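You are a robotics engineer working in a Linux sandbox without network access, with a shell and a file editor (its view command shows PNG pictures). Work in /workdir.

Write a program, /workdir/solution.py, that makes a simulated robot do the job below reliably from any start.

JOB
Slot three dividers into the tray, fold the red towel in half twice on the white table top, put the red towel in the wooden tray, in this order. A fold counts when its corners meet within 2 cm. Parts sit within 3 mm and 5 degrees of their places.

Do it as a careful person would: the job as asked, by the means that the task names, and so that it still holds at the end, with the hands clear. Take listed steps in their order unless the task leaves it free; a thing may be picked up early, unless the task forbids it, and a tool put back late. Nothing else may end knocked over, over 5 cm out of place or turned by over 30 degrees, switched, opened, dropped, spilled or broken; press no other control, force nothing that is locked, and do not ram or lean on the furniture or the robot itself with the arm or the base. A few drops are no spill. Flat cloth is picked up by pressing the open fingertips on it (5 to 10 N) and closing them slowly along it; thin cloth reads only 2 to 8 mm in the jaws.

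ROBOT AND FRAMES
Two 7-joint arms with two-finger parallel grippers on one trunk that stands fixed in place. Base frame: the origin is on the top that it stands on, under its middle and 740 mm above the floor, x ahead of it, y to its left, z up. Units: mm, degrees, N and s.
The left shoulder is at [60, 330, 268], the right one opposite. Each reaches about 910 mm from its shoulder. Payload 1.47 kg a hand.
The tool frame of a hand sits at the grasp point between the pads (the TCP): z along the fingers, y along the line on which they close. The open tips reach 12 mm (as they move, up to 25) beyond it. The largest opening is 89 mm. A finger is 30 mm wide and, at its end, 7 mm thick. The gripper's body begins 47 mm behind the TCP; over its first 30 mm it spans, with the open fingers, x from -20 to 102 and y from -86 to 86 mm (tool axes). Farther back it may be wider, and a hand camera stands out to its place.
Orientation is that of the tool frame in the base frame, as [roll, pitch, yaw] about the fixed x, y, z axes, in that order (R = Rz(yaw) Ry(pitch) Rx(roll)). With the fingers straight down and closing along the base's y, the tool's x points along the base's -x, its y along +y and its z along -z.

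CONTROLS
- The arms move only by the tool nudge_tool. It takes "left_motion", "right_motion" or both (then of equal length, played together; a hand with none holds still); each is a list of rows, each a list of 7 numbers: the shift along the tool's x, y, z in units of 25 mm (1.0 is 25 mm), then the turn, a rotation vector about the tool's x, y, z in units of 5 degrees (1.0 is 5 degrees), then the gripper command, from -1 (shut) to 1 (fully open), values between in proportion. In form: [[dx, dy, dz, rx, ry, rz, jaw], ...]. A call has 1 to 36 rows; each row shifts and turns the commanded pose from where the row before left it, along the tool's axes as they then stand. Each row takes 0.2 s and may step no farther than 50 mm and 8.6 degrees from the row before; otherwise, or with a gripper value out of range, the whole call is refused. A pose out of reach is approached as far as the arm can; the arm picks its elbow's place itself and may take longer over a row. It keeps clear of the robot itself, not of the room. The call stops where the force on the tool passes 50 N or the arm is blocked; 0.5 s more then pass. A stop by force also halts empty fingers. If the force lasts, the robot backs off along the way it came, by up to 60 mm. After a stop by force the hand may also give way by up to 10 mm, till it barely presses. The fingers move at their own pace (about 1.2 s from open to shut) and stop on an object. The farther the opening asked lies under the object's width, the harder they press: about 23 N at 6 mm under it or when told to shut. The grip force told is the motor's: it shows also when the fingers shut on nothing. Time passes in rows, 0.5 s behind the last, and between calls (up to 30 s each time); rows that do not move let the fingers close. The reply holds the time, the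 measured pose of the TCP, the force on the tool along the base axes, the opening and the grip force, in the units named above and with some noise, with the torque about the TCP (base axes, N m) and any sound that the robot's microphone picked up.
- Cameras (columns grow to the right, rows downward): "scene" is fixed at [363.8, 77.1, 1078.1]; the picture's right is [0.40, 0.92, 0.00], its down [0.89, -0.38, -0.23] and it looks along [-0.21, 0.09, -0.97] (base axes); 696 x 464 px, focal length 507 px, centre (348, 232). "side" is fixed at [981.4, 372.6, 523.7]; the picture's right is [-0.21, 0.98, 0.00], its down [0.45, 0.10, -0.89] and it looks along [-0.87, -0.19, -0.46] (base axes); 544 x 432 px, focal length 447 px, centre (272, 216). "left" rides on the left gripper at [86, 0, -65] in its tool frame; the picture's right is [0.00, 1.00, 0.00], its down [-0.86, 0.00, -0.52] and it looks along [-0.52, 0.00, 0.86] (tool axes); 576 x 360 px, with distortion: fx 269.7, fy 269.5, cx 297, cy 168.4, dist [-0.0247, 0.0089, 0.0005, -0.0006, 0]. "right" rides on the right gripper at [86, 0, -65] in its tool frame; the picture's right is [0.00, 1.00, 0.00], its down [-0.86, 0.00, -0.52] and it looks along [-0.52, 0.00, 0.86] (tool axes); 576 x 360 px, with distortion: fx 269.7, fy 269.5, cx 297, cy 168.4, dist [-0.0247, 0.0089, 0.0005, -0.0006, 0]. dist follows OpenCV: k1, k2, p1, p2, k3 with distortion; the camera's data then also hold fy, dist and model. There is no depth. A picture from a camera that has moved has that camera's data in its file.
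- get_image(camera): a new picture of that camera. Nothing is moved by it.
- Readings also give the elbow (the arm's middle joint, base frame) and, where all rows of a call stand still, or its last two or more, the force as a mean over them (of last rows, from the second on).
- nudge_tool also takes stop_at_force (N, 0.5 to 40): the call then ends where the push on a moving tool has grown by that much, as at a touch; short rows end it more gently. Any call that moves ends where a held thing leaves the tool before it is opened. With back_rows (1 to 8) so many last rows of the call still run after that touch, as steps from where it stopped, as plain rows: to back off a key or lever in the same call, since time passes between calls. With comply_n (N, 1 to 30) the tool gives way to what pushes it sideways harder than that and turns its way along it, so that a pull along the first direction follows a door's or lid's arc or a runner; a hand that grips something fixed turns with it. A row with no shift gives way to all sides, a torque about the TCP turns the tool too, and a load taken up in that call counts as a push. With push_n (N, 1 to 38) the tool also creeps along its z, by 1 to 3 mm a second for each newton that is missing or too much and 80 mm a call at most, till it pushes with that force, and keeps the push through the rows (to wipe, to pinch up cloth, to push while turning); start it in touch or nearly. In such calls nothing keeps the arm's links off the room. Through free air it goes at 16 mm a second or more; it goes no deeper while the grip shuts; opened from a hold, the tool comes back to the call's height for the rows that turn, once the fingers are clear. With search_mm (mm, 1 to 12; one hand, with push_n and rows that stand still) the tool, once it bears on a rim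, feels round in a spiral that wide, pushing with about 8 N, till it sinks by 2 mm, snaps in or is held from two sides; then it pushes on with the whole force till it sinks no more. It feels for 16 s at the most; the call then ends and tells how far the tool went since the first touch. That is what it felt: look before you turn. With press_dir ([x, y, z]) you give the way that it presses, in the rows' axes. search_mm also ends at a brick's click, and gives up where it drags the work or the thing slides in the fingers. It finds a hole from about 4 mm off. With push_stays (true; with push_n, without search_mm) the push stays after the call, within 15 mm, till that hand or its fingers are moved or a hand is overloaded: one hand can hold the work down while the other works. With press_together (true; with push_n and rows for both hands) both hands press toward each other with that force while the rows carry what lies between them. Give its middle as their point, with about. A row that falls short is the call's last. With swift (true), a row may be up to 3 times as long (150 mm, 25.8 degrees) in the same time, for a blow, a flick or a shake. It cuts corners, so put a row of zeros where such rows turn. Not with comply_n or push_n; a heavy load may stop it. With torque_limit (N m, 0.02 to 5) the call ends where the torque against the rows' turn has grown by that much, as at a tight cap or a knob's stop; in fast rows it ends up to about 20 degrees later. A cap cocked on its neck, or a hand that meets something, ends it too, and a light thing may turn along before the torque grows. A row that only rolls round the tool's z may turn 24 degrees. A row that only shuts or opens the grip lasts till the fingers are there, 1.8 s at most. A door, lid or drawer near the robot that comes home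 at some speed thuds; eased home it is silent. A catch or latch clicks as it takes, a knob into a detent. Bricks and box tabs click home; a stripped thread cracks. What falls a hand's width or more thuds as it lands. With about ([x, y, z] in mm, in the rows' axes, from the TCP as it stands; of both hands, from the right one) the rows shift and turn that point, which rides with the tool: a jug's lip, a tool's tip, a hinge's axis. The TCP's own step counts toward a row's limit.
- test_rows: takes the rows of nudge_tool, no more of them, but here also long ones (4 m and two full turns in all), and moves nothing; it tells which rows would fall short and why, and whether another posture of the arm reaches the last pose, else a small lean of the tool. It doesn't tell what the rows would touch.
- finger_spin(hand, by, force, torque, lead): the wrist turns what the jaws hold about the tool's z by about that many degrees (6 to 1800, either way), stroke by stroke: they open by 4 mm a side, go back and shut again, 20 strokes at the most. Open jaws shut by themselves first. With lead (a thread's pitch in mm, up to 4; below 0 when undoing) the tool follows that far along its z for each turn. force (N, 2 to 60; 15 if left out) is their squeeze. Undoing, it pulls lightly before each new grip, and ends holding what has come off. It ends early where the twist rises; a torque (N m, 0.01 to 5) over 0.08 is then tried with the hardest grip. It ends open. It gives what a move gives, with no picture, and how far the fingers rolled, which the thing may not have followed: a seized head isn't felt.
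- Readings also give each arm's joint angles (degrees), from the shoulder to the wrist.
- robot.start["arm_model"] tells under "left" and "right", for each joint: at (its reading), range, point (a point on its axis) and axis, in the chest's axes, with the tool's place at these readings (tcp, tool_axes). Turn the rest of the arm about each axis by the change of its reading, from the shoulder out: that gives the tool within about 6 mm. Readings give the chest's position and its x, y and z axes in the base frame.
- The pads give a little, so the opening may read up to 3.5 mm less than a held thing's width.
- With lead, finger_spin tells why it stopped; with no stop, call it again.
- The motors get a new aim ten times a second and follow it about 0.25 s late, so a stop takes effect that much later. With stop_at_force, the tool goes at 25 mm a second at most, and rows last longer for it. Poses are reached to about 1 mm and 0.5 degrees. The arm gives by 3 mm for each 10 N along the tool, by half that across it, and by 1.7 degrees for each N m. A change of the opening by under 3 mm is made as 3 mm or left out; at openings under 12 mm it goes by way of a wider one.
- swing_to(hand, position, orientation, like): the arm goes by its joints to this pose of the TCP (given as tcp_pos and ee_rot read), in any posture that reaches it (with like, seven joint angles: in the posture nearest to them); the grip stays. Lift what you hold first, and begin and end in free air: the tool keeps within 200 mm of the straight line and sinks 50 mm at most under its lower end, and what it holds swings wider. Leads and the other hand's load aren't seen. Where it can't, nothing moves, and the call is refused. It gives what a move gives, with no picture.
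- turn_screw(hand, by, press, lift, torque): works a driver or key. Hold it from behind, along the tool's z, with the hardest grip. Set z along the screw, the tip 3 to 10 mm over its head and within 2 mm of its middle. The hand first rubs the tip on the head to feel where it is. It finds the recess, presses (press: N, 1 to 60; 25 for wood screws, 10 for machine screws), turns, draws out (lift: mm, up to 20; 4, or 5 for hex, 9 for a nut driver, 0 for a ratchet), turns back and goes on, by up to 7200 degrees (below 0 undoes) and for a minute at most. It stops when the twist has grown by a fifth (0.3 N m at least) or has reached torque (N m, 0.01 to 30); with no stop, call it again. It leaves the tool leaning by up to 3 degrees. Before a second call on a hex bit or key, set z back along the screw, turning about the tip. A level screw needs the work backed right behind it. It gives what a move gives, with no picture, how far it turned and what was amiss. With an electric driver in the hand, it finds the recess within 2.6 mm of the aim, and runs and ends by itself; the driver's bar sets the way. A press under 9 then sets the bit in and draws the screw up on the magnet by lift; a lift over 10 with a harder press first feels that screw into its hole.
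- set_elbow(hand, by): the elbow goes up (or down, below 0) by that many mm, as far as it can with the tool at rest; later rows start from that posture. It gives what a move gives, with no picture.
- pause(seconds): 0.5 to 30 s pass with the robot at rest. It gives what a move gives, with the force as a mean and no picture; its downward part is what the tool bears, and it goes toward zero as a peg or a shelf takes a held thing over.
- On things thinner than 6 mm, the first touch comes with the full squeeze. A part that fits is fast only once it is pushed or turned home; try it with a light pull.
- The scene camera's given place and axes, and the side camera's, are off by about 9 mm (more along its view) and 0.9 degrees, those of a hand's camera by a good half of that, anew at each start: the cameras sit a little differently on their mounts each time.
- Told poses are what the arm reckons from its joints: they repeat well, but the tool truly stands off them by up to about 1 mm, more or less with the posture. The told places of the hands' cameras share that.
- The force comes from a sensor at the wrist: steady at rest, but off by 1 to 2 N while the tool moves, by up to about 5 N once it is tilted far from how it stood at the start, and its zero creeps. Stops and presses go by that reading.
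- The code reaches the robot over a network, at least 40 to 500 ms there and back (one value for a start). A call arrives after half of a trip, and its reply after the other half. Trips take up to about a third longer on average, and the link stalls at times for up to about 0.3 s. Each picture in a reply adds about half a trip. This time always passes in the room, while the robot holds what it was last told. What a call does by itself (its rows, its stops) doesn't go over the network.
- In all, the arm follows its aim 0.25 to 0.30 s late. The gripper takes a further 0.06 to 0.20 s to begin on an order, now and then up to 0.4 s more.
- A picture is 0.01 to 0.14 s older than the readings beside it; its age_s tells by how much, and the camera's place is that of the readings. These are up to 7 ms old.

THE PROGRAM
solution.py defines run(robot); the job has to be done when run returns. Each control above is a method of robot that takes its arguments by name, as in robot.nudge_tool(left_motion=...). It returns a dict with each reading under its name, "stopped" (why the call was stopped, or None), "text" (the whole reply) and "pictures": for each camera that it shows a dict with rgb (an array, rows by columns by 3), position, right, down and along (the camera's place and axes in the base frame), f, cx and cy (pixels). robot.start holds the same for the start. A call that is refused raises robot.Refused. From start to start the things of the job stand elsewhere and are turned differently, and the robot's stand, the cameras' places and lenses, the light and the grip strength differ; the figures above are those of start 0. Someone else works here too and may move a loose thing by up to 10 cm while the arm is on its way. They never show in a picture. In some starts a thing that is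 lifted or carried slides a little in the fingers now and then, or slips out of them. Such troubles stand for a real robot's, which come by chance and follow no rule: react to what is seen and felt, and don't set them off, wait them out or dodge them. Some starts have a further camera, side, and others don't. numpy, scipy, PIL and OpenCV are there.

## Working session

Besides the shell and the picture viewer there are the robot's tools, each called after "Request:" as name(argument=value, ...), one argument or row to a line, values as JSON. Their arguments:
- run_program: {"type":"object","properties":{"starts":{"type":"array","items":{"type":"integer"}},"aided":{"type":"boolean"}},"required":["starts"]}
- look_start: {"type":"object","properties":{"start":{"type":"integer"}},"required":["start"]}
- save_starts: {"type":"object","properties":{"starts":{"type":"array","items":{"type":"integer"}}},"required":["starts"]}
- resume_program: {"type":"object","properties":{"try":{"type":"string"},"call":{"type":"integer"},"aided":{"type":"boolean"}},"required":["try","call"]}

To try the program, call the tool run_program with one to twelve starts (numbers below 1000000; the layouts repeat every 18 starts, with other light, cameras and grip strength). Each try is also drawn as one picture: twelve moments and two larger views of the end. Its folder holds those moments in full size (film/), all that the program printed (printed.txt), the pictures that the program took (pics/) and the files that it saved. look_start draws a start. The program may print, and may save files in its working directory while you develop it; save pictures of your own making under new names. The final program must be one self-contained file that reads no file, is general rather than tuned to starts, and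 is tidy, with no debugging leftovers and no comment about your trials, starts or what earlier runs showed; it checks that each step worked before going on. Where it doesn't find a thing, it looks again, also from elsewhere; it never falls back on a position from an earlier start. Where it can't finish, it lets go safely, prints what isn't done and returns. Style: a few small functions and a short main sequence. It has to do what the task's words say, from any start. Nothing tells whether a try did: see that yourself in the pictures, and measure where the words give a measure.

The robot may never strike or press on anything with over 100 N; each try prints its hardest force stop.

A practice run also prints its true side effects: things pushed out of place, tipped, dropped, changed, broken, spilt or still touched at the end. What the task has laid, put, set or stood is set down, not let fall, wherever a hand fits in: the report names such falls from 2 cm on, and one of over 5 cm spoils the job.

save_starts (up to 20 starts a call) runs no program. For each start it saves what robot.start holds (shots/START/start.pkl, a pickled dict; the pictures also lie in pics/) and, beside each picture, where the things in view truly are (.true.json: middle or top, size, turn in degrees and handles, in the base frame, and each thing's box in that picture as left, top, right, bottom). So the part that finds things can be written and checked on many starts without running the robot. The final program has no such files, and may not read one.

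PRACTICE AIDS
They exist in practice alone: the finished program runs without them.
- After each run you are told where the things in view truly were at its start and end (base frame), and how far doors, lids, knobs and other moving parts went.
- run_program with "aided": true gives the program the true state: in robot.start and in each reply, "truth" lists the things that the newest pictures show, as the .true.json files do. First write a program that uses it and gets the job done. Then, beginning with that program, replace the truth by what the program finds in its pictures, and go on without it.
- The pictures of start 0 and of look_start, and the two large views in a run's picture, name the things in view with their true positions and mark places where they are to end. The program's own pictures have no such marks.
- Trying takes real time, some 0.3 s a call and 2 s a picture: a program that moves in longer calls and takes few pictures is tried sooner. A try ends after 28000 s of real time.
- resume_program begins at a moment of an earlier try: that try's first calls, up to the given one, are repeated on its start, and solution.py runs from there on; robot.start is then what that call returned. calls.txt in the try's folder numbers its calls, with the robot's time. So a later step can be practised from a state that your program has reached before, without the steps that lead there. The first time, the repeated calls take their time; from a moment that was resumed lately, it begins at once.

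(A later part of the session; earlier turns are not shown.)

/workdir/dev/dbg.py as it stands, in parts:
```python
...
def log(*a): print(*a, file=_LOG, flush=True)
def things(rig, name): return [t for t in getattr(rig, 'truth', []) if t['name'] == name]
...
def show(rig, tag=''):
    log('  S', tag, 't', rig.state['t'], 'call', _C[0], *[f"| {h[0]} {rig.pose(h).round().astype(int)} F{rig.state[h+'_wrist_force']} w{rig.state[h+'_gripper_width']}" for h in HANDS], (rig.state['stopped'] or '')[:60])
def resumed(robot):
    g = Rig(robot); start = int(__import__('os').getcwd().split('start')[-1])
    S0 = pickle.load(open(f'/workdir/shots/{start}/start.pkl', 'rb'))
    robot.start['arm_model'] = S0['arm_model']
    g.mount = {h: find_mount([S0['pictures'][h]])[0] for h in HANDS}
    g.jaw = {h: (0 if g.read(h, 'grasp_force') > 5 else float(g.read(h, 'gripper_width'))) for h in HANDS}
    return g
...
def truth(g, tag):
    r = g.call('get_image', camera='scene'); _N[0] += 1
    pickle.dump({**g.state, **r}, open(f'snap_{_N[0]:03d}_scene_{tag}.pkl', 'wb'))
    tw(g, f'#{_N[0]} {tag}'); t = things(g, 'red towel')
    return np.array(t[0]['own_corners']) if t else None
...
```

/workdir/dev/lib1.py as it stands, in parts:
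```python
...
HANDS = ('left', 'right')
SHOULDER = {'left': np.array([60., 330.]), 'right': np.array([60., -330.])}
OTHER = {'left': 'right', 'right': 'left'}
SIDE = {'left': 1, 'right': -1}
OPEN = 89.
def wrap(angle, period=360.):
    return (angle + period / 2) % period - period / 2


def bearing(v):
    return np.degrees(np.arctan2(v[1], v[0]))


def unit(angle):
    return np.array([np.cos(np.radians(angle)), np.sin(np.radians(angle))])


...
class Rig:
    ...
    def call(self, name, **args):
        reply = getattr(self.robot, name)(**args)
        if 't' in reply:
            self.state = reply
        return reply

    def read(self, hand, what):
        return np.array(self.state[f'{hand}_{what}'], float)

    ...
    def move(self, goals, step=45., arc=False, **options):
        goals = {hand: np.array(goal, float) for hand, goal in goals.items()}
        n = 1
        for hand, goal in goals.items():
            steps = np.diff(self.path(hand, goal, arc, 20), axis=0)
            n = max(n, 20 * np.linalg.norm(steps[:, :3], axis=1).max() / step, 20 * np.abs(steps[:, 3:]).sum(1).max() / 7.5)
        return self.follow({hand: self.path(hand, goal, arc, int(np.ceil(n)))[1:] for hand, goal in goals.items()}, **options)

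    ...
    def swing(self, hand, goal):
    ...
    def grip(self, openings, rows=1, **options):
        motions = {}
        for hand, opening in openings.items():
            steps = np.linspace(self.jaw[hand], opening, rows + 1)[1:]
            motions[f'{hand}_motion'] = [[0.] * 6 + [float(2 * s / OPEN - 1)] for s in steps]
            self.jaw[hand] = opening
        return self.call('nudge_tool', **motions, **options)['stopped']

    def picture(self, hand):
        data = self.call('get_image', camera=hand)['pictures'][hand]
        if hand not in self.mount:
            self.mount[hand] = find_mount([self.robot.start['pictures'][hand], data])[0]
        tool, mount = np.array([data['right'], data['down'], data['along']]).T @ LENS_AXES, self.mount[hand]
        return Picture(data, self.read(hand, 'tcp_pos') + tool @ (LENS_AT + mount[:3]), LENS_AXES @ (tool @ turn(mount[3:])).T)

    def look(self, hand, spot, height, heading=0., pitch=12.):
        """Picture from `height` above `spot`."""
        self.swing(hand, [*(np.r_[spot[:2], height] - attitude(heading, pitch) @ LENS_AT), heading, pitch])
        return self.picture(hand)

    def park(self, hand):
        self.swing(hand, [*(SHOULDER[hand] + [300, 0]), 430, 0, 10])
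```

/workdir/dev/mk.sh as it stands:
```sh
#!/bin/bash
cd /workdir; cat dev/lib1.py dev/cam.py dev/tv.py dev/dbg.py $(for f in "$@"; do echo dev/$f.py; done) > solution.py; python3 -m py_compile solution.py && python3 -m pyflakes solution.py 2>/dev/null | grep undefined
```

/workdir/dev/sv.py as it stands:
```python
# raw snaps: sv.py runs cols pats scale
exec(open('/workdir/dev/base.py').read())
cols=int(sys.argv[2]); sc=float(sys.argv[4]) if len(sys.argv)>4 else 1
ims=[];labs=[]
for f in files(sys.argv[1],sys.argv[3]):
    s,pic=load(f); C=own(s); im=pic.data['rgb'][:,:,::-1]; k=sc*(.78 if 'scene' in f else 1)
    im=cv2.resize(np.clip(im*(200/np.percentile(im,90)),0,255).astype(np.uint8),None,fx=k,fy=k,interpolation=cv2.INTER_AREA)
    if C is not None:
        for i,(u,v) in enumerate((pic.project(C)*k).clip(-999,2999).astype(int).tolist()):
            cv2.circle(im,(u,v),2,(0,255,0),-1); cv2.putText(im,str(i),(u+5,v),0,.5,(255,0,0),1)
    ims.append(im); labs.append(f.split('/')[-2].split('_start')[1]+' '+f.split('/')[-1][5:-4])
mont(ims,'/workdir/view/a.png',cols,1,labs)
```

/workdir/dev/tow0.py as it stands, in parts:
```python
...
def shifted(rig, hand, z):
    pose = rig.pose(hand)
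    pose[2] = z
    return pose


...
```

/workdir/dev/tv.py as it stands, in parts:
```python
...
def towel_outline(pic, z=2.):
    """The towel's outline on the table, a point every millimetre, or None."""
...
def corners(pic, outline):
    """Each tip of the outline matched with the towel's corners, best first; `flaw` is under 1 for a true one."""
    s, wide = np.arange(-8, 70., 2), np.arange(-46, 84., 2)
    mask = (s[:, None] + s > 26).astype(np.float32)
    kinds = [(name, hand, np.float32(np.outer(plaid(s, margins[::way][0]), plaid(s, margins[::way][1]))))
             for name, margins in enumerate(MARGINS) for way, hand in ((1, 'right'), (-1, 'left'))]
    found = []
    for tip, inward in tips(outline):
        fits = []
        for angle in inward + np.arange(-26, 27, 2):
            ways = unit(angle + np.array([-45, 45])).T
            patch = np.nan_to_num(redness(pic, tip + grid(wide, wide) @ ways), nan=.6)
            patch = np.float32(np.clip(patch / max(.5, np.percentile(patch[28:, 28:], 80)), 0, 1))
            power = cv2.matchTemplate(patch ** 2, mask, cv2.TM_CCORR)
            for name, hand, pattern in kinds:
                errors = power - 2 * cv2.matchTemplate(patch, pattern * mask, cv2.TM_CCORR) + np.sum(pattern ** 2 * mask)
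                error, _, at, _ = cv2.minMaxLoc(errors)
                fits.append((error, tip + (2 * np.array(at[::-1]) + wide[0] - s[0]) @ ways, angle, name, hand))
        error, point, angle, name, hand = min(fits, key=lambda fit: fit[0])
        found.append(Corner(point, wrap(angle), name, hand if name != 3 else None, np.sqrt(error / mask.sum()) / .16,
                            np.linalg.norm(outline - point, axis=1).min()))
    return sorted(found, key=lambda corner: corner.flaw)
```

View /workdir/view/a.png

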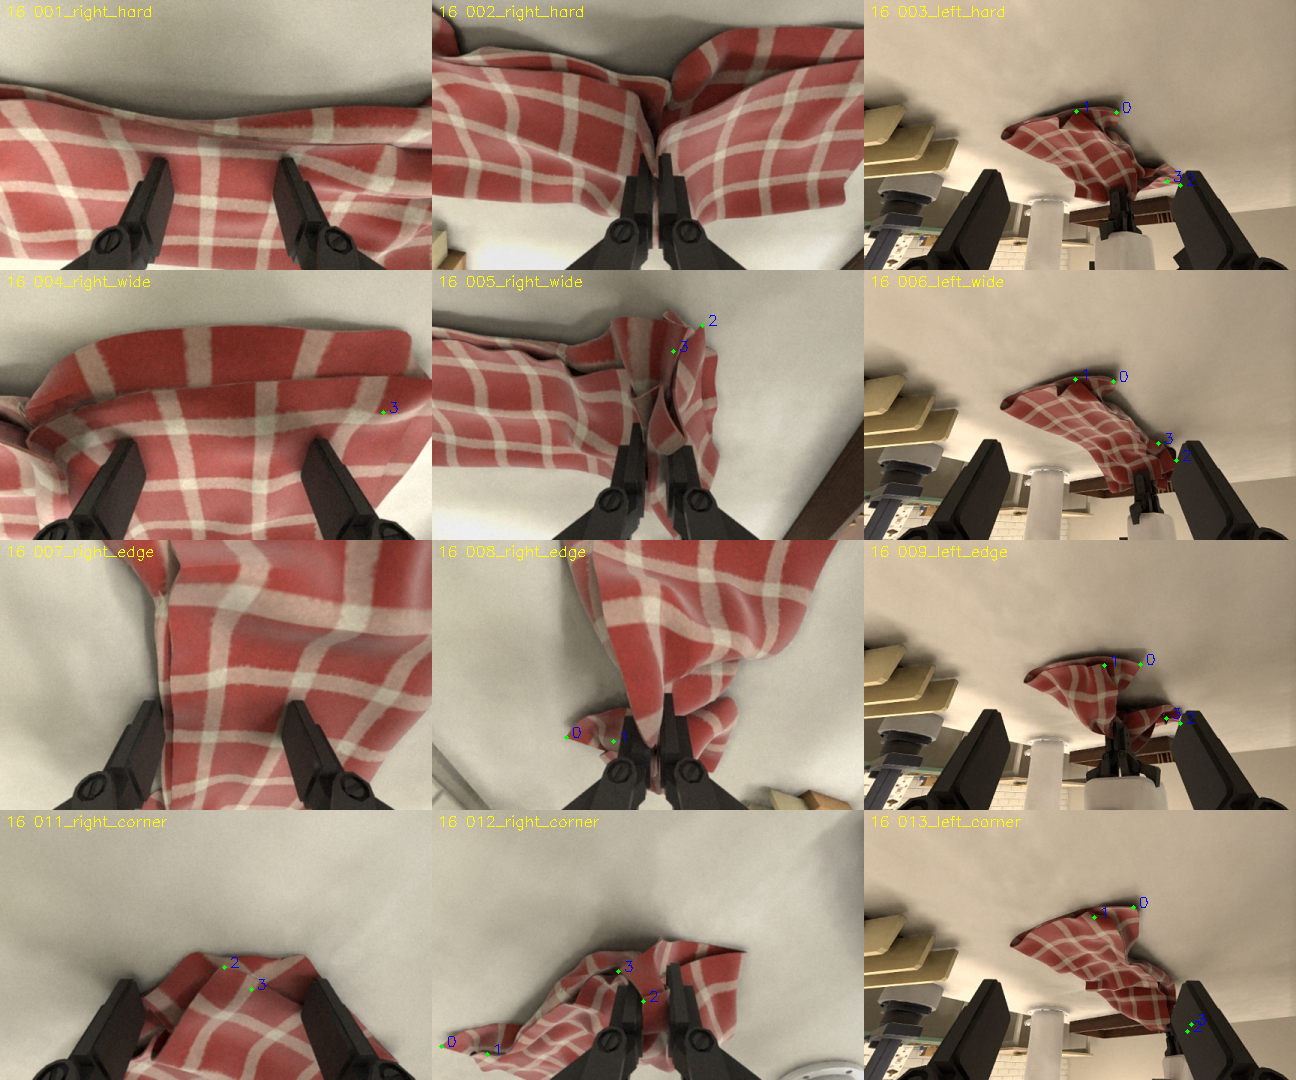

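```bash
cd /workdir/dev; cat > x4.py <<'E'
def wide(rig, h, xy, hd, span, force, tag, rows=20):
    rig.jaw[h] = span
    rig.move({h: [*xy, 120, hd, 0]}, arc=True)
    rig.move({h: [*xy, 50, hd, 0]}, step=25)
    rig.move({h: [*xy, 5, hd, 0]}, step=4, stop_at_force=4); show(rig, tag + ' touch')
    rig.picture(h, tag)
    if rig.grip({h: 0}, rows, push_n=force):
        rig.grip({h: 0}, 3, push_n=force)
    show(rig, tag + ' shut')
    rig.move({h: [*xy, 100, hd, 0]}, step=12); show(rig, tag)
    rig.picture(h, tag)

def spread(rig, h, span):
    rig.move({h: shifted(rig, h, 10)}, step=4, stop_at_force=3)
    rig.grip({h: span}, 16, push_n=5); show(rig, 'spread')
    rig.picture(h, 'spread')
    rig.move({h: shifted(rig, h, 130)}, step=20)

def rect(rig, h, spot):
    rig.grip({h: OPEN})
    pic = rig.look(h, spot, 330, 90, 15); o = towel_outline(pic)
    log('extent', o.min(0), o.max(0))
    return o

@guarded
def run(robot):
    rig = resumed(robot); h = 'right'
    rig.grip({'right': OPEN, 'left': OPEN})
    wide(rig, h, np.array([378, -52]), 82, 89, 9, 'end')
    rig.move({h: [370, -140, 300, 90, 0]}, step=25)
    rig.move({h: [360, -120, 470, 90, 0]}, step=25); rig.call('pause', seconds=1.5); rig.picture(h, 'hang'); rig.picture('left', 'hang')
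    rig.move({h: [360, -150, 420, 90, 0]}, step=20)
    rig.move({h: [360, -380, 190, 90, 0]}, step=15)
    rig.move({h: [360, -300, 190, 90, 25]}, step=15); rig.picture(h, 'half'); C = truth(rig, 'half')
    y = C[[2, 3], 1].max() - 35
    rig.move({h: [360, y - 50, 110, 90, 15]}, step=15); rig.picture(h, 'over')
    rig.move({h: [360, y, 48, 90, 0]}, step=10); rig.picture(h, 'over')
    spread(rig, h, 89)
    o = rect(rig, h, [360, y - 40])
    wide(rig, h, np.array([360, y - 5]), 90, 89, 9, 'four')
    rig.move({h: [360, y - 60, 290, 90, 0]}, step=20); rig.picture(h, 'hang')
    rig.move({h: [20, -600, 290, 0, 0]}, step=25, arc=True)
    rig.move({h: [30, -600, 230, 0, 0]}, step=15)
    rig.move({h: [195, -600, 55, 0, 0]}, step=15); rig.picture(h, 'in')
    spread(rig, h, 89)
    rig.look(h, [200, -600], 280, 0, 15)
E
./mk.sh tow0 x4
```

```text
(no output)
```

Request:
resume_program(
  try="runs/021_start16",
  call=149,
  aided=true,
)

```text
start 16: the program ran to its end; ended at 399 s after 48 calls; force stops 0; side effects: none; picture: runs/024_start16/film.png
truly, at the start (base frame, mm): tray divider middle [202.0, 131.0, 30.0], turned -27.0 degrees; tray divider middle [184.0, 96.0, 30.0], turned -27.0 degrees; tray divider middle [166.0, 60.0, 30.0], turned -27.0 degrees; red towel middle [237.0, -160.0, 19.0], its own corners [[176.0, -231.0, 1.0], [275.0, -259.0, 1.0], [335.0, -42.0, 1.0], [170.0, -8.0, 1.0]], 27% lying open; white table top top [300.0, -250.0, 0.0], turned -90.0 degrees; wooden tray top [125.0, -600.0, 6.0], turned -90.0 degrees; wooden tray middle [178.0, -600.0, 20.0], turned -90.0 degrees; slotted block middle [184.0, 96.0, 11.0], turned -27.0 degrees
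truly, at the end (base frame, mm): tray divider middle [202.0, 131.0, 30.0], turned -27.0 degrees; tray divider middle [184.0, 96.0, 30.0], turned -27.0 degrees; tray divider middle [166.0, 60.0, 30.0], turned -27.0 degrees; red towel middle [165.0, -594.0, 23.0], its own corners [[229.0, -618.0, 22.0], [245.0, -651.0, 15.0], [140.0, -607.0, 13.0], [231.0, -665.0, 21.0]], 19% lying open; white table top top [300.0, -250.0, 0.0], turned -90.0 degrees; wooden tray top [125.0, -600.0, 6.0], turned -90.0 degrees; wooden tray middle [178.0, -600.0, 20.0], turned -90.0 degrees
```

```bash
cd /workdir/dev; sed 's/| l [^|]*//' ../runs/024_start16/log.txt | cut -c1-130; python3 sv.py 024_start16 4 right 0.66
```

```text
  S end touch t 302.5 call 4 | r [378 -51  16  82   0] F[-0.3, 0.5, 1.3] w88.8 stopped in row 12 (right hand): the force on the to
  T #1 end t 302.5 call 5 ([[480, -54, 16], [451, -31, 15], [430, -406, 13], [408, -390, 1]], 0.46, 29.0)
  S end shut t 316.6 call 6 | r [380 -50  28  82   0] F[-0.9, 0.2, 8.2] w8.1 
  S end t 318.8 call 7 | r [376 -53  96  82   0] F[-0.5, -0.3, -0.8] w6.4 
  T #2 end t 318.8 call 8 ([[401, -6, 1], [415, -26, 79], [425, -394, 13], [404, -377, 1]], 0.35, 103.0)
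  T #3 hang t 326.6 call 12 ([[364, -83, 363], [394, -86, 452], [429, -178, 130], [408, -137, 119]], 0.1, 476.0)
  T #4 hang t 326.6 call 13 ([[364, -83, 363], [394, -86, 452], [428, -182, 130], [408, -141, 119]], 0.1, 476.0)
  T #5 half t 336.1 call 17 ([[382, -227, 109], [395, -269, 188], [422, -341, 1], [406, -243, 23]], 0.15, 217.0)
  T #6 half t 336.1 call 18 ([[384, -227, 110], [395, -269, 188], [422, -341, 1], [406, -243, 23]], 0.15, 217.0)
  T #7 over t 338.9 call 20 ([[350, -251, 27], [394, -294, 101], [423, -341, 1], [406, -243, 23]], 0.2, 128.0)
  T #8 over t 341.8 call 22 ([[368, -232, 3], [394, -254, 39], [421, -338, 1], [407, -242, 23]], 0.2, 61.0)
  S spread t 348.5 call 24 | r [ 361 -278   23   90    0] F[-0.1, -0.3, 1.0] w88.8 
  T #9 spread t 348.5 call 25 ([[357, -237, 4], [419, -235, 3], [402, -340, 1], [396, -227, 16]], 0.22, 41.0)
  T #10 rect t 353.8 call 29 ([[357, -237, 5], [420, -236, 7], [402, -340, 1], [395, -226, 16]], 0.22, 43.0)
extent [ 247.1 -427.9] [ 433. -225.]
  S four touch t 360.2 call 32 | r [ 362 -283   20   90    0] F[0.1, 0.1, 1.4] w88.8 stopped in row 10 (right hand): the force on 
  T #11 four t 360.2 call 33 ([[358, -236, 5], [416, -233, 3], [402, -340, 1], [394, -225, 17]], 0.22, 38.0)
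  S four shut t 366.6 call 34 | r [ 363 -283   35   90    0] F[-0.8, 0.1, 9.9] w14.3 
  S four t 368.7 call 35 | r [ 358 -283   96   90    0] F[-0.2, -0.1, -0.7] w10.1 
  T #12 four t 368.7 call 36 ([[375, -249, 96], [386, -245, 56], [359, -337, 47], [406, -253, 28]], 0.12, 118.0)
  T #13 hang t 372.1 call 38 ([[378, -303, 289], [389, -300, 248], [361, -391, 240], [408, -308, 221]], 0.12, 311.0)
  T #14 in t 383.7 call 42 ([[229, -617, 55], [234, -630, 19], [141, -604, 7], [211, -660, 18]], 0.14, 77.0)
  S spread t 394.3 call 44 | r [ 195 -600   23    0    0] F[-0.1, -0.3, 2.1] w88.8 
  T #15 spread t 394.3 call 45 ([[230, -617, 22], [245, -651, 16], [141, -603, 17], [230, -666, 21]], 0.19, 55.0)
  T #16 run t 398.5 call 48 ([[229, -618, 22], [245, -651, 15], [140, -607, 13], [231, -665, 21]], 0.19, 57.0)
```

View /workdir/view/a.png

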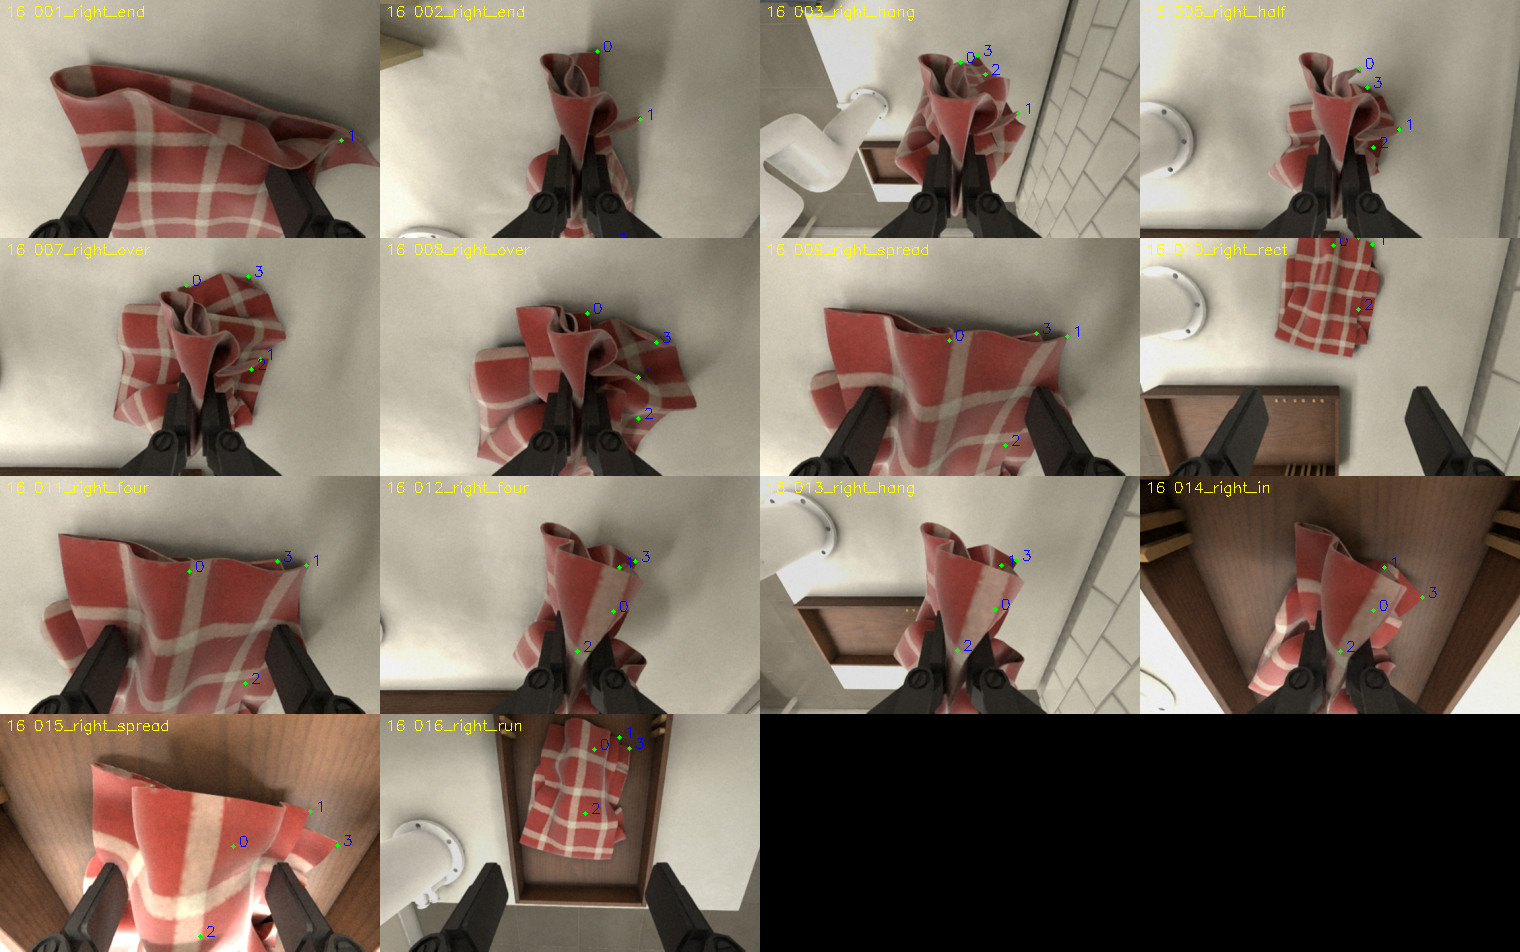

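```bash
cd /workdir/dev; python3 - <<'E'
s=open('tv.py').read()
s=s.replace("""    s, wide = np.arange(-8, 70., 2), np.arange(-46, 84., 2)
    mask = (s[:, None] + s > 26).astype(np.float32)
""","""    s, wide = np.arange(-14, 72., 2), np.arange(-52, 86., 2)
    mask = np.float32((s[:, None] + s > 30) | (np.minimum(s[:, None], s) < -2))
""").replace("patch[28:, 28:]","patch[30:, 30:]").replace("((1, 'right'), (-1, 'left'))","((1, 'left'), (-1, 'right'))").replace("/ .16,","/ .15,")
open('tv.py','w').write(s)
s=open('lib1.py').read()
s=s.replace("self.swing(hand, [*(SHOULDER[hand] + [300, 0]), 430, 0, 10])","self.swing(hand, [*(SHOULDER[hand] + 300 * unit(30 * SIDE[hand])), 400, 0, 10])")
open('lib1.py','w').write(s)
E
cat > tow.py <<'E'


# ---------------------------------------------------------------- handling the towel
INSET = 38.


def twist(hand, xy, heading):
    return wrap(heading - bearing(xy - SHOULDER[hand]))


def reaches(hand, xy, heading):
    return (215 < np.linalg.norm(xy - SHOULDER[hand]) < 700 and np.linalg.norm(xy - SHOULDER[OTHER[hand]]) > 190
            and np.linalg.norm(xy) > 150 and abs(twist(hand, xy, heading)) < 155)


def holds(rig, hand):
    return rig.jaw[hand] == 0 and rig.read(hand, 'gripper_width') > .8


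def pinch(rig, hand, xy, heading, span=38., force=7.):
    rig.jaw[hand] = span
    rig.swing(hand, [*xy, 120, heading, 0])
    rig.move({hand: [*xy, 50, heading, 0]}, step=25)
    rig.move({hand: [*xy, 10, heading, 0]}, step=4, stop_at_force=4)
    if rig.grip({hand: 0}, 12, push_n=force):
        rig.grip({hand: 0}, 3, push_n=force)
    rig.move({hand: [*xy, 60, heading, 0]}, step=12); show(rig, 'pinched')
    return holds(rig, hand)


def shifted(rig, hand, z):
    pose = rig.pose(hand)
    pose[2] = z
    return pose


def let_go(rig, hand):
    if rig.jaw[hand] == 0:
        rig.move({hand: shifted(rig, hand, 75)}, step=25)
        rig.grip({hand: 45})
        rig.move({hand: shifted(rig, hand, 160)}, step=30)


def survey(rig, hand, y):
    rig.grip({hand: OPEN})
    pic = rig.look(hand, [430, y], 400)
    outline = towel_outline(pic)
    found = corners(pic, outline) if outline is not None else []
    log('corners', [(c.point.round().tolist(), round(c.inward), c.name, c.hand, round(c.flaw, 2), round(c.gap)) for c in found if c.flaw < 1.5])
    return outline, [c for c in found if c.flaw < 1.15]


def can_take(hand, corner):
    return corner.hand in (hand, None) and reaches(hand, corner.point + INSET * unit(corner.inward), corner.inward + 180)


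def take_corner(rig, hand, corner):
    heading = wrap(corner.inward + 180)
    for span in (38, 48):
        rig.grip({hand: OPEN})
        pic = rig.look(hand, corner.point + 10 * unit(heading), 230, heading, 15)
        outline = towel_outline(pic)
        close = [c for c in (corners(pic, outline) if outline is not None else []) if np.linalg.norm(c.point - corner.point) < 30]
        log('close', [(c.point.round().tolist(), round(c.inward), c.name, c.hand, round(c.flaw, 2), round(c.gap)) for c in close])
        if not close or close[0].flaw > 1 or close[0].name != corner.name:
            return None
        corner = close[0]
        if pinch(rig, hand, corner.point + (max(19, corner.gap + 14) + span / 2) * unit(corner.inward), wrap(corner.inward + 180), span):
            return corner


def take_tip(rig, hand, outline, away_from):
    """Pinch the towel well inside the end of it that lies farthest from a point."""
    tip = outline[np.linalg.norm(outline - away_from, axis=1).argmax()]
    ring = tip + 85 * unit(np.arange(0, 360, 3)).T
    xy = max(ring, key=lambda p: cv2.pointPolygonTest(outline.astype(np.float32), p, True))
    heading = bearing(tip - xy)
    heading = heading if abs(twist(hand, xy, heading)) < 150 else wrap(heading + 180)
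    log('tip', tip, xy, heading)
    return reaches(hand, xy, heading) and pinch(rig, hand, xy, heading, 40)


def take_heap(rig, hand, xy):
    heading = bearing(xy - SHOULDER[hand])
    rig.jaw[hand] = 50
    rig.swing(hand, [*xy, 130, heading, 0])
    for z in (52, 42, 32):
        rig.grip({hand: 50})
        rig.move({hand: [*xy, z, heading, 0]}, step=15)
        rig.grip({hand: 0}); show(rig, 'heap')
        if holds(rig, hand):
            return True
    return pinch(rig, hand, xy, heading, 50)


def trail(rig, hand, middle):
    """Let the towel hang from one hand and lay it out behind that hand."""
    side, heading = SIDE[hand], 70 * SIDE[hand]
    end = np.clip(middle + 300 * side, -400, 400)
    rig.move({hand: shifted(rig, hand, 280)}, step=30)
    rig.move({hand: [330, end - 410 * side, 530, heading, 0]}, step=30, arc=True)
    rig.call('pause', seconds=1.); truth(rig, 'hang')
    rig.move({hand: [330, end, 170, heading, 0]}, step=20); show(rig, 'trailed')


def abreast(x, middle, span, z, splay, pitch=0.):
    return {hand: [x, middle + SIDE[hand] * span / 2, z, SIDE[hand] * splay, pitch] for hand in HANDS}


def stretch(rig, middle, span, height, splay, most):
    """Lift the towel with both hands and part them until it is taut; gives their distance."""
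    rig.move({hand: shifted(rig, hand, 170) for hand in HANDS}, step=25)
    rig.move(abreast(400, middle, span, height, splay), step=25)

    def pull():
        return (rig.read('right', 'wrist_force')[1] - rig.read('left', 'wrist_force')[1]) / 2

    slack = pull(); P = []
    while span < most and pull() < slack + 1.:
        span += 8
        rig.move(abreast(400, middle, span, height, splay)); P.append(round(pull() - slack, 1))
    log('stretch', span, P); show(rig, 'taut')
    return span - 8


def unfold(rig, middle):
    holder, held = None, None
    looker = 'right' if middle > 0 else 'left'
    outline, found = survey(rig, looker, middle * .8)
    for cycle in range(7):
        log('== cycle', cycle, holder, held and held.name)
        if holder and not holds(rig, holder):
            log('lost'); let_go(rig, holder); holder = held = None
        for corner in found:
            if held and corner.name == held.name ^ 1 and can_take(OTHER[holder], corner):
                if take_corner(rig, OTHER[holder], corner):
                    return True
                let_go(rig, OTHER[holder])
        if not held or held.name == 3 or cycle % 3 == 2:
            for hand, corner in [(hand, corner) for corner in found for hand in HANDS if can_take(hand, corner)][:1]:
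                for h in HANDS: let_go(rig, h)
                rig.park(OTHER[hand])
                held = take_corner(rig, hand, corner)
                holder = hand if held else None
        if not holder:
            if cycle or found:
                rig.park(OTHER[looker]); outline, found = survey(rig, looker, middle * .8)
            xy = outline.mean(0)
            holder = min(HANDS, key=lambda h: abs(np.linalg.norm(xy - SHOULDER[h]) - 420))
            rig.park(OTHER[holder])
            take_heap(rig, holder, xy)
        helper = OTHER[holder]
        rig.park(helper)
        trail(rig, holder, middle)
        outline, found = survey(rig, helper, middle - 60 * SIDE[holder])
        at = rig.pose(holder)[:2]
        if not held and any(can_take(hand, corner) for corner in found for hand in HANDS):
            continue
        if np.linalg.norm(outline - at, axis=1).max() < 320:
            let_go(rig, holder); rig.park(holder)
            holder = helper if take_tip(rig, helper, outline, at) else None
            held, found = None, []
            continue
        if not take_tip(rig, helper, outline, at):
            let_go(rig, helper); found = []; continue
        span = stretch(rig, middle, np.linalg.norm(rig.read('left', 'tcp_pos') - rig.read('right', 'tcp_pos')) - 20, 370, 80, 480)
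        truth(rig, 'diagonal')
        rig.move(abreast(480, middle, span, 310, 80), step=20)
        rig.move(abreast(280, middle, span, 145, 80), step=15); truth(rig, 'diaglaid')
        free = helper if held else holder
        let_go(rig, free); holder = OTHER[free]
        outline, found = survey(rig, free, middle - 30 * SIDE[holder])
E
cat > x5.py <<'E'
@guarded
def run(robot):
    rig = Rig(robot); rig.truth = robot.start['truth']
    middle = 140 * np.sign([t for t in things(rig, 'wooden tray') if 'centre' in t][0]['centre'][1])
    for hand in sorted(HANDS, key=lambda h: -SIDE[h] * rig.pose(h)[1]):
        rig.park(hand); rig.picture(hand, 'park')
    if not unfold(rig, middle):
        print('not unfolded'); return
    span = stretch(rig, middle, 210, 460, 55, 400); C = truth(rig, 'curtain')
    print('edge', span, rig.state['t'], _C[0])
    rig.move(abreast(490, middle, span, 450, 55), step=15); rig.call('pause', seconds=1.5)
    rig.move(abreast(250, middle, span, 235, 55), step=15); C = truth(rig, 'half')
    rig.move(abreast(320, middle, span, 200, 55, 15), step=15)
    for hand in HANDS: rig.picture(hand, 'half')
E
./mk.sh tow x5
```

```text
(no output)
```

Request:
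run_program(
  starts=[0,1,3,4,6,9,12,16],
  aided=true,
)

```text
start 0: the program ran to its end; ended at 509 s after 174 calls; force stops 0; side effects: lt towel is still touched; picture: runs/025_start0/film.png
truly, at the start (base frame, mm): tray divider middle [280.0, -180.0, 30.0], turned 178.0 degrees; tray divider middle [281.0, -140.0, 30.0], turned 178.0 degrees; tray divider middle [282.0, -100.0, 30.0], turned 178.0 degrees; red towel middle [234.0, 113.0, 22.0], its own corners [[336.0, 174.0, 1.0], [249.0, 229.0, 1.0], [83.0, 60.0, 1.0], [291.0, 15.0, 1.0]], 28% lying open; white table top top [100.0, 200.0, 0.0], turned 90.0 degrees; wooden tray top [274.0, 550.0, 6.0], turned 90.0 degrees; wooden tray middle [222.0, 550.0, 20.0], turned 90.0 degrees; slotted block middle [281.0, -140.0, 11.0], turned 178.0 degrees
truly, at the end (base frame, mm): tray divider middle [310.0, -163.0, 30.0], turned -134.0 degrees; tray divider middle [311.0, -106.0, 30.0], turned -133.0 degrees; tray divider middle [269.0, -91.0, 30.0], turned -134.0 degrees; red towel middle [294.0, 80.0, 37.0], its own corners [[372.0, 110.0, 1.0], [234.0, 31.0, 68.0], [425.0, 99.0, 1.0], [253.0, 296.0, 6.0]], 28% lying open; white table top top [100.0, 200.0, 0.0], turned 90.0 degrees; wooden tray top [274.0, 550.0, 6.0], turned 90.0 degrees; slotted block middle [298.0, -118.0, 11.0], turned -134.0 degrees
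not unfolded

start 1: the program ran to its end; ended at 476 s after 178 calls; force stops 0; side effects: lt towel is still touched; picture: runs/025_start1/film.png
truly, at the start (base frame, mm): tray divider middle [252.0, 208.0, 30.0], turned -15.0 degrees; tray divider middle [242.0, 169.0, 30.0], turned -15.0 degrees; tray divider middle [232.0, 130.0, 30.0], turned -15.0 degrees; red towel middle [175.0, -136.0, 20.0], its own corners [[95.0, -208.0, 1.0], [210.0, -229.0, 1.0], [315.0, -55.0, 1.0], [97.0, 13.0, 1.0]], 31% lying open; white table top top [300.0, -200.0, 0.0], turned -90.0 degrees; wooden tray top [126.0, -550.0, 6.0], turned -90.0 degrees; slotted block middle [242.0, 169.0, 11.0], turned -15.0 degrees; wooden tray middle [178.0, -550.0, 20.0], turned -90.0 degrees
truly, at the end (base frame, mm): tray divider middle [286.0, 250.0, 3.0], turned -42.0 degrees; tray divider middle [246.0, 156.0, 30.0], turned -32.0 degrees; tray divider middle [224.0, 122.0, 30.0], turned -31.0 degrees; red towel middle [297.0, 100.0, 81.0], its own corners [[284.0, 177.0, 47.0], [390.0, 123.0, 1.0], [319.0, 63.0, 15.0], [270.0, 120.0, 32.0]], 17% lying open; white table top top [300.0, -200.0, 0.0], turned -90.0 degrees; wooden tray top [126.0, -550.0, 6.0], turned -90.0 degrees; slotted block middle [250.0, 152.0, 11.0], turned -32.0 degrees
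not unfolded

start 3: the program ran to its end; ended at 455 s after 217 calls; force stops 0; side effects: lt towel on the floor; picture: runs/025_start3/film.png
truly, at the start (base frame, mm): tray divider middle [258.0, -259.0, 30.0], turned 168.0 degrees; tray divider middle [267.0, -220.0, 30.0], turned 168.0 degrees; tray divider middle [275.0, -181.0, 30.0], turned 168.0 degrees; red towel middle [214.0, 59.0, 20.0], its own corners [[311.0, 133.0, 1.0], [210.0, 167.0, 1.0], [68.0, -6.0, 1.0], [228.0, -105.0, 1.0]], 30% lying open; white table top top [100.0, 200.0, 0.0], turned 90.0 degrees; wooden tray top [274.0, 550.0, 6.0], turned 90.0 degrees; slotted block middle [267.0, -220.0, 11.0], turned 168.0 degrees; wooden tray middle [222.0, 550.0, 20.0], turned 90.0 degrees
truly, at the end (base frame, mm): tray divider middle [258.0, -259.0, 30.0], turned 168.0 degrees; tray divider middle [267.0, -220.0, 30.0], turned 168.0 degrees; tray divider middle [275.0, -180.0, 30.0], turned 168.0 degrees; red towel middle [527.0, -266.0, -727.0], its own corners [[425.0, -168.0, -737.0], [578.0, -229.0, -707.0], [739.0, -259.0, -739.0], [602.0, -199.0, -714.0]], 31% lying open; white table top top [100.0, 200.0, 0.0], turned 90.0 degrees; wooden tray top [274.0, 550.0, 6.0], turned 90.0 degrees; slotted block middle [267.0, -220.0, 11.0], turned 168.0 degrees
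not unfolded

start 4: the program ran to its end; ended at 414 s after 203 calls; force stops 0; side effects: lt towel is still touched; picture: runs/025_start4/film.png
truly, at the start (base frame, mm): tray divider middle [161.0, 178.0, 30.0], turned -3.0 degrees; tray divider middle [159.0, 138.0, 30.0], turned -3.0 degrees; tray divider middle [157.0, 98.0, 30.0], turned -3.0 degrees; red towel middle [282.0, -118.0, 19.0], its own corners [[170.0, -180.0, 14.0], [279.0, -217.0, 1.0], [411.0, -76.0, 1.0], [257.0, 4.0, 1.0]], 23% lying open; white table top top [300.0, -200.0, 0.0], turned -90.0 degrees; wooden tray top [126.0, -550.0, 6.0], turned -90.0 degrees; wooden tray middle [178.0, -550.0, 20.0], turned -90.0 degrees; slotted block middle [159.0, 138.0, 11.0], turned -3.0 degrees
truly, at the end (base frame, mm): tray divider middle [161.0, 178.0, 30.0], turned -3.0 degrees; tray divider middle [159.0, 138.0, 30.0], turned -3.0 degrees; tray divider middle [157.0, 98.0, 30.0], turned -3.0 degrees; red towel middle [273.0, -176.0, 38.0], its own corners [[302.0, 81.0, 1.0], [358.0, -99.0, 4.0], [267.0, -400.0, 79.0], [337.0, -269.0, 1.0]], 32% lying open; white table top top [300.0, -200.0, 0.0], turned -90.0 degrees; wooden tray top [126.0, -550.0, 6.0], turned -90.0 degrees; wooden tray middle [178.0, -550.0, 20.0], turned -90.0 degrees; slotted block middle [159.0, 138.0, 11.0], turned -3.0 degrees
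not unfolded

start 6: the program ran to its end; ended at 425 s after 176 calls; force stops 0; side effects: lt towel is still touched; picture: runs/025_start6/film.png
truly, at the start (base frame, mm): tray divider middle [153.0, 223.0, 30.0], turned 21.0 degrees; tray divider middle [167.0, 185.0, 30.0], turned 21.0 degrees; tray divider middle [182.0, 148.0, 30.0], turned 21.0 degrees; red towel middle [271.0, -126.0, 20.0], its own corners [[185.0, -196.0, 1.0], [287.0, -238.0, 3.0], [398.0, -54.0, 1.0], [226.0, -36.0, 1.0]], 22% lying open; white table top top [300.0, -200.0, 0.0], turned -90.0 degrees; wooden tray top [126.0, -550.0, 6.0], turned -90.0 degrees; wooden tray middle [178.0, -550.0, 20.0], turned -90.0 degrees
truly, at the end (base frame, mm): tray divider middle [153.0, 223.0, 30.0], turned 21.0 degrees; tray divider middle [167.0, 185.0, 30.0], turned 21.0 degrees; tray divider middle [181.0, 148.0, 30.0], turned 21.0 degrees; red towel middle [303.0, -74.0, 34.0], its own corners [[251.0, -217.0, 34.0], [278.0, -113.0, 2.0], [275.0, -72.0, 72.0], [417.0, 4.0, 4.0]], 27% lying open; white table top top [300.0, -200.0, 0.0], turned -90.0 degrees; wooden tray top [126.0, -550.0, 6.0], turned -90.0 degrees; slotted block middle [167.0, 185.0, 11.0], turned 21.0 degrees
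not unfolded

start 9: the program ran to its end; ended at 400 s after 158 calls; force stops 0; side effects: none; picture: runs/025_start9/film.png
truly, at the start (base frame, mm): tray divider middle [294.0, -148.0, 30.0], turned 160.0 degrees; tray divider middle [308.0, -110.0, 30.0], turned 160.0 degrees; tray divider middle [322.0, -72.0, 30.0], turned 160.0 degrees; red towel middle [235.0, 147.0, 19.0], its own corners [[316.0, 213.0, 1.0], [206.0, 245.0, 1.0], [103.0, 62.0, 1.0], [262.0, 0.0, 1.0]], 27% lying open; white table top top [100.0, 200.0, 0.0], turned 90.0 degrees; wooden tray top [274.0, 550.0, 6.0], turned 90.0 degrees; wooden tray middle [222.0, 550.0, 20.0], turned 90.0 degrees; slotted block middle [308.0, -110.0, 11.0], turned 160.0 degrees
truly, at the end (base frame, mm): tray divider middle [289.0, -153.0, 30.0], turned 162.0 degrees; tray divider middle [303.0, -115.0, 30.0], turned 162.0 degrees; tray divider middle [318.0, -76.0, 30.0], turned 162.0 degrees; red towel middle [353.0, 395.0, 37.0], its own corners [[283.0, 361.0, 5.0], [339.0, 340.0, 51.0], [354.0, 339.0, 1.0], [417.0, 335.0, 1.0]], 15% lying open; white table top top [100.0, 200.0, 0.0], turned 90.0 degrees; wooden tray top [274.0, 550.0, 6.0], turned 90.0 degrees; slotted block middle [306.0, -115.0, 11.0], turned 162.0 degrees; wooden tray middle [222.0, 550.0, 20.0], turned 90.0 degrees
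not unfolded

start 12: the program ran to its end; ended at 304 s after 120 calls; force stops 1, the hardest at 50 N; side effects: none; picture: runs/025_start12/film.png
truly, at the start (base frame, mm): tray divider middle [264.0, 251.0, 30.0], turned -23.0 degrees; tray divider middle [248.0, 214.0, 30.0], turned -23.0 degrees; tray divider middle [233.0, 177.0, 30.0], turned -23.0 degrees; red towel middle [256.0, -124.0, 19.0], its own corners [[168.0, -205.0, 1.0], [268.0, -232.0, 1.0], [390.0, -51.0, 1.0], [231.0, 59.0, 1.0]], 30% lying open; white table top top [300.0, -200.0, 0.0], turned -90.0 degrees; wooden tray top [126.0, -550.0, 6.0], turned -90.0 degrees; slotted block middle [248.0, 214.0, 11.0], turned -23.0 degrees; wooden tray middle [178.0, -550.0, 20.0], turned -90.0 degrees
truly, at the end (base frame, mm): tray divider middle [229.0, 298.0, 30.0], turned -34.0 degrees; tray divider middle [351.0, -119.0, 3.0], turned -36.0 degrees; tray divider middle [205.0, 217.0, 30.0], turned -34.0 degrees; red towel middle [317.0, -163.0, 26.0], its own corners [[379.0, -187.0, 1.0], [242.0, -214.0, 2.0], [362.0, -94.0, 25.0], [381.0, -138.0, 30.0]], 18% lying open; white table top top [300.0, -200.0, 0.0], turned -90.0 degrees; wooden tray top [126.0, -550.0, 6.0], turned -90.0 degrees; wooden tray middle [178.0, -550.0, 20.0], turned -90.0 degrees
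crashed

start 16: the program ran to its end; ended at 401 s after 171 calls; force stops 0; side effects: none; picture: runs/025_start16/film.png
truly, at the start (base frame, mm): tray divider middle [202.0, 131.0, 30.0], turned -27.0 degrees; tray divider middle [184.0, 96.0, 30.0], turned -27.0 degrees; tray divider middle [166.0, 60.0, 30.0], turned -27.0 degrees; red towel middle [237.0, -160.0, 19.0], its own corners [[176.0, -231.0, 1.0], [275.0, -259.0, 1.0], [335.0, -42.0, 1.0], [170.0, -8.0, 1.0]], 27% lying open; white table top top [300.0, -250.0, 0.0], turned -90.0 degrees; wooden tray top [125.0, -600.0, 6.0], turned -90.0 degrees; wooden tray middle [178.0, -600.0, 20.0], turned -90.0 degrees; slotted block middle [184.0, 96.0, 11.0], turned -27.0 degrees
truly, at the end (base frame, mm): tray divider middle [202.0, 131.0, 30.0], turned -27.0 degrees; tray divider middle [184.0, 96.0, 30.0], turned -27.0 degrees; tray divider middle [166.0, 60.0, 30.0], turned -27.0 degrees; red towel middle [349.0, -398.0, 23.0], its own corners [[319.0, -304.0, 1.0], [327.0, -302.0, 1.0], [395.0, -445.0, 1.0], [316.0, -404.0, 2.0]], 18% lying open; white table top top [300.0, -250.0, 0.0], turned -90.0 degrees; wooden tray top [125.0, -600.0, 6.0], turned -90.0 degrees; slotted block middle [184.0, 96.0, 11.0], turned -27.0 degrees; wooden tray middle [178.0, -600.0, 20.0], turned -90.0 degrees
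not unfolded
```

```bash
cd /workdir/dev; for s in 0 1 3 4 6 9 12 16; do echo "--- $s"; grep -v '^  T' ../runs/025_start$s/log.txt | sed -E 's/^  S (pinched|heap) .*\| l (\[[^]]*\]) F[^w]*w([0-9.]+) \| r (\[[^]]*\]) F[^w]*w([0-9.]+).*/\1 \3 \5/; /^  S/d; s/^stretch ([0-9]+).*/stretch \1/; s/^tip.*//; s/\.0//g; s/ +/ /g; s/^corners \[\]/c-/; s/^STOP.*left the tool.*/left/' | cut -c1-110 | tr '\n' ';' | sed 's/;;/;/g; s/== cycle/\n  C/g' | cut -c1-330 | head -5; done
```

```text
--- 0
corners [([352, 210], -146, 2, 'left', 1.37, 22)];
  C 0 None None;heap 88.8 2.8;c-;pinched 30 45.2;
  C 1 left None;left;c-;pinched 30 36.4;stretch 503;c-;
  C 2 right None;c-;left;pinched 33.6 45.2;
  C 3 left None;c-;pinched 33.6 4.1;stretch 607;c-;
--- 1
c-;
  C 0 None None;heap 2.3 88.9;c-;pinched 44.8 2.7;
  C 1 right None;c-;left;pinched 4.2 44.5;
  C 2 left None;c-;pinched 45.2 32.3;
  C 3 right None;c-;pinched 38 32.3;stretch 602;c-;
--- 3
corners [([235, -129], 106, 3, None, 1.21, 18)];
  C 0 None None;heap 88.8 0;heap 88.8 1.9;left;c-;pinched 4.9 0.3;stretch 484;c-;
  C 1 left None;c-;
  C 2 None None;corners [([362, 275], 149, 0, 'left', 1.44, 6)];heap 11.6 88.8;corners [([239, 229], 39, 2, 'right', 1.39, 28)];pinched 45.1 8.1;
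  C 3 right None;c-;pinched 2.4 45.1;
--- 4
c-;
  C 0 None None;heap 1.9 88.8;c-;pinched 45.1 4.3;
  C 1 right None;corners [([320, -48], -102, 2, 'left', 1.14, 3)];
  C 2 right None;close [([316, -46], -99, 2, 'left', 1.42, 1)];corners [([319, -46], -100, 2, 'left', 1.14, 4), ([213, -246], -5, 1, 'left', 1.45, 22)];heap 88.8 0;heap 88.8 1.6;corners [([319, -45], -100, 2, 'left', 18, 3), ([262, -85], -9, 1, 'right', 1.32, 15)];
  C 3 right None;lost;close [([316, -44], -98, 2, 'left', 1.3, 1)];corners [([318, -44], -99, 2, 'left', 19, 4), ([262, -83], -10, 1, 'right', 1.43, 15)];heap 88.8 1.9;corners [([397, -306], -140, 2, 'left', 1.12, 1)];pinched 2.4 44.9;
--- 6
c-;
  C 0 None None;heap 8.6 88.9;c-;pinched 44.9 2.3;
  C 1 right None;corners [([341, -85], -88, 1, 'left', 0.8, 3), ([408, -149], -179, 0, 'right', 1, 5)];
  C 2 right None;close [([339, -82], -87, 1, 'left', 0.79, 3)];pinched 0 44.9;close [([321, -85], -73, 1, 'left', 1.52, 1)];corners [([325, -85], -78, 1, 'left', 1.32, 1), ([405, -133], -166, 0, 'right', 1.4, 1)];heap 88.9 0;heap 88.9 0;heap 88.9 1.6;c-;pinched 4.3 44.9;
  C 3 left None;c-;pinched 45.2 2.7;
--- 9
corners [([313, 270], -128, 0, 'right', 1.41, 19)];
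  C 0 None None;heap 88.8 10.5;corners [([227, 48], -7, 0, 'right', 1.48, 17), ([196, 3], -3, 1, 'right', 1.49, 28)];pinched 1.5 45.2;
  C 1 left None;corners [([356, 15], 85, 1, 'left', 16, 4)];
  C 2 left None;close [([359, 15], 90, 1, 'left', 0.77, 3)];pinched 0.5 88.8;close [([375, 13], 94, 1, 'left', 1.19, 0)];c-;heap 2 88.8;c-;pinched 44.8 3.2;
  C 3 right None;c-;pinched 2.5 44.5;
--- 12
corners [([409, -79], 167, 0, 'left', 1.28, 17)];
  C 0 None None;heap 2.5 88.7;corners [([385, 2], 113, 3, None, 1.45, 1), ([243, 48], -32, 0, 'left', 1.47, 20)];pinched 44.3 2.8;
  C 1 right None;c-;pinched 3.7 45.3;
  C 2 left None;c-;left;STOP 181.8 stopped in row 1 (right hand): the force on the tool passed its limit at 50 N (the readings are fro;pinched 45.3 11.5;
  C 3 right None;c-;
--- 16
c-;
  C 0 None None;heap 2.5 88.8;corners [([333, -40], 84, 2, 'left', 1.4, 4)];pinched 44.8 5.6;
  C 1 right None;c-;pinched 3.9 45.6;
  C 2 left None;corners [([193, -56], -37, 1, 'left', 1.27, 10)];pinched 3.9 3.1;stretch 281;c-;
  C 3 right None;c-;pinched 0 44.8;
```

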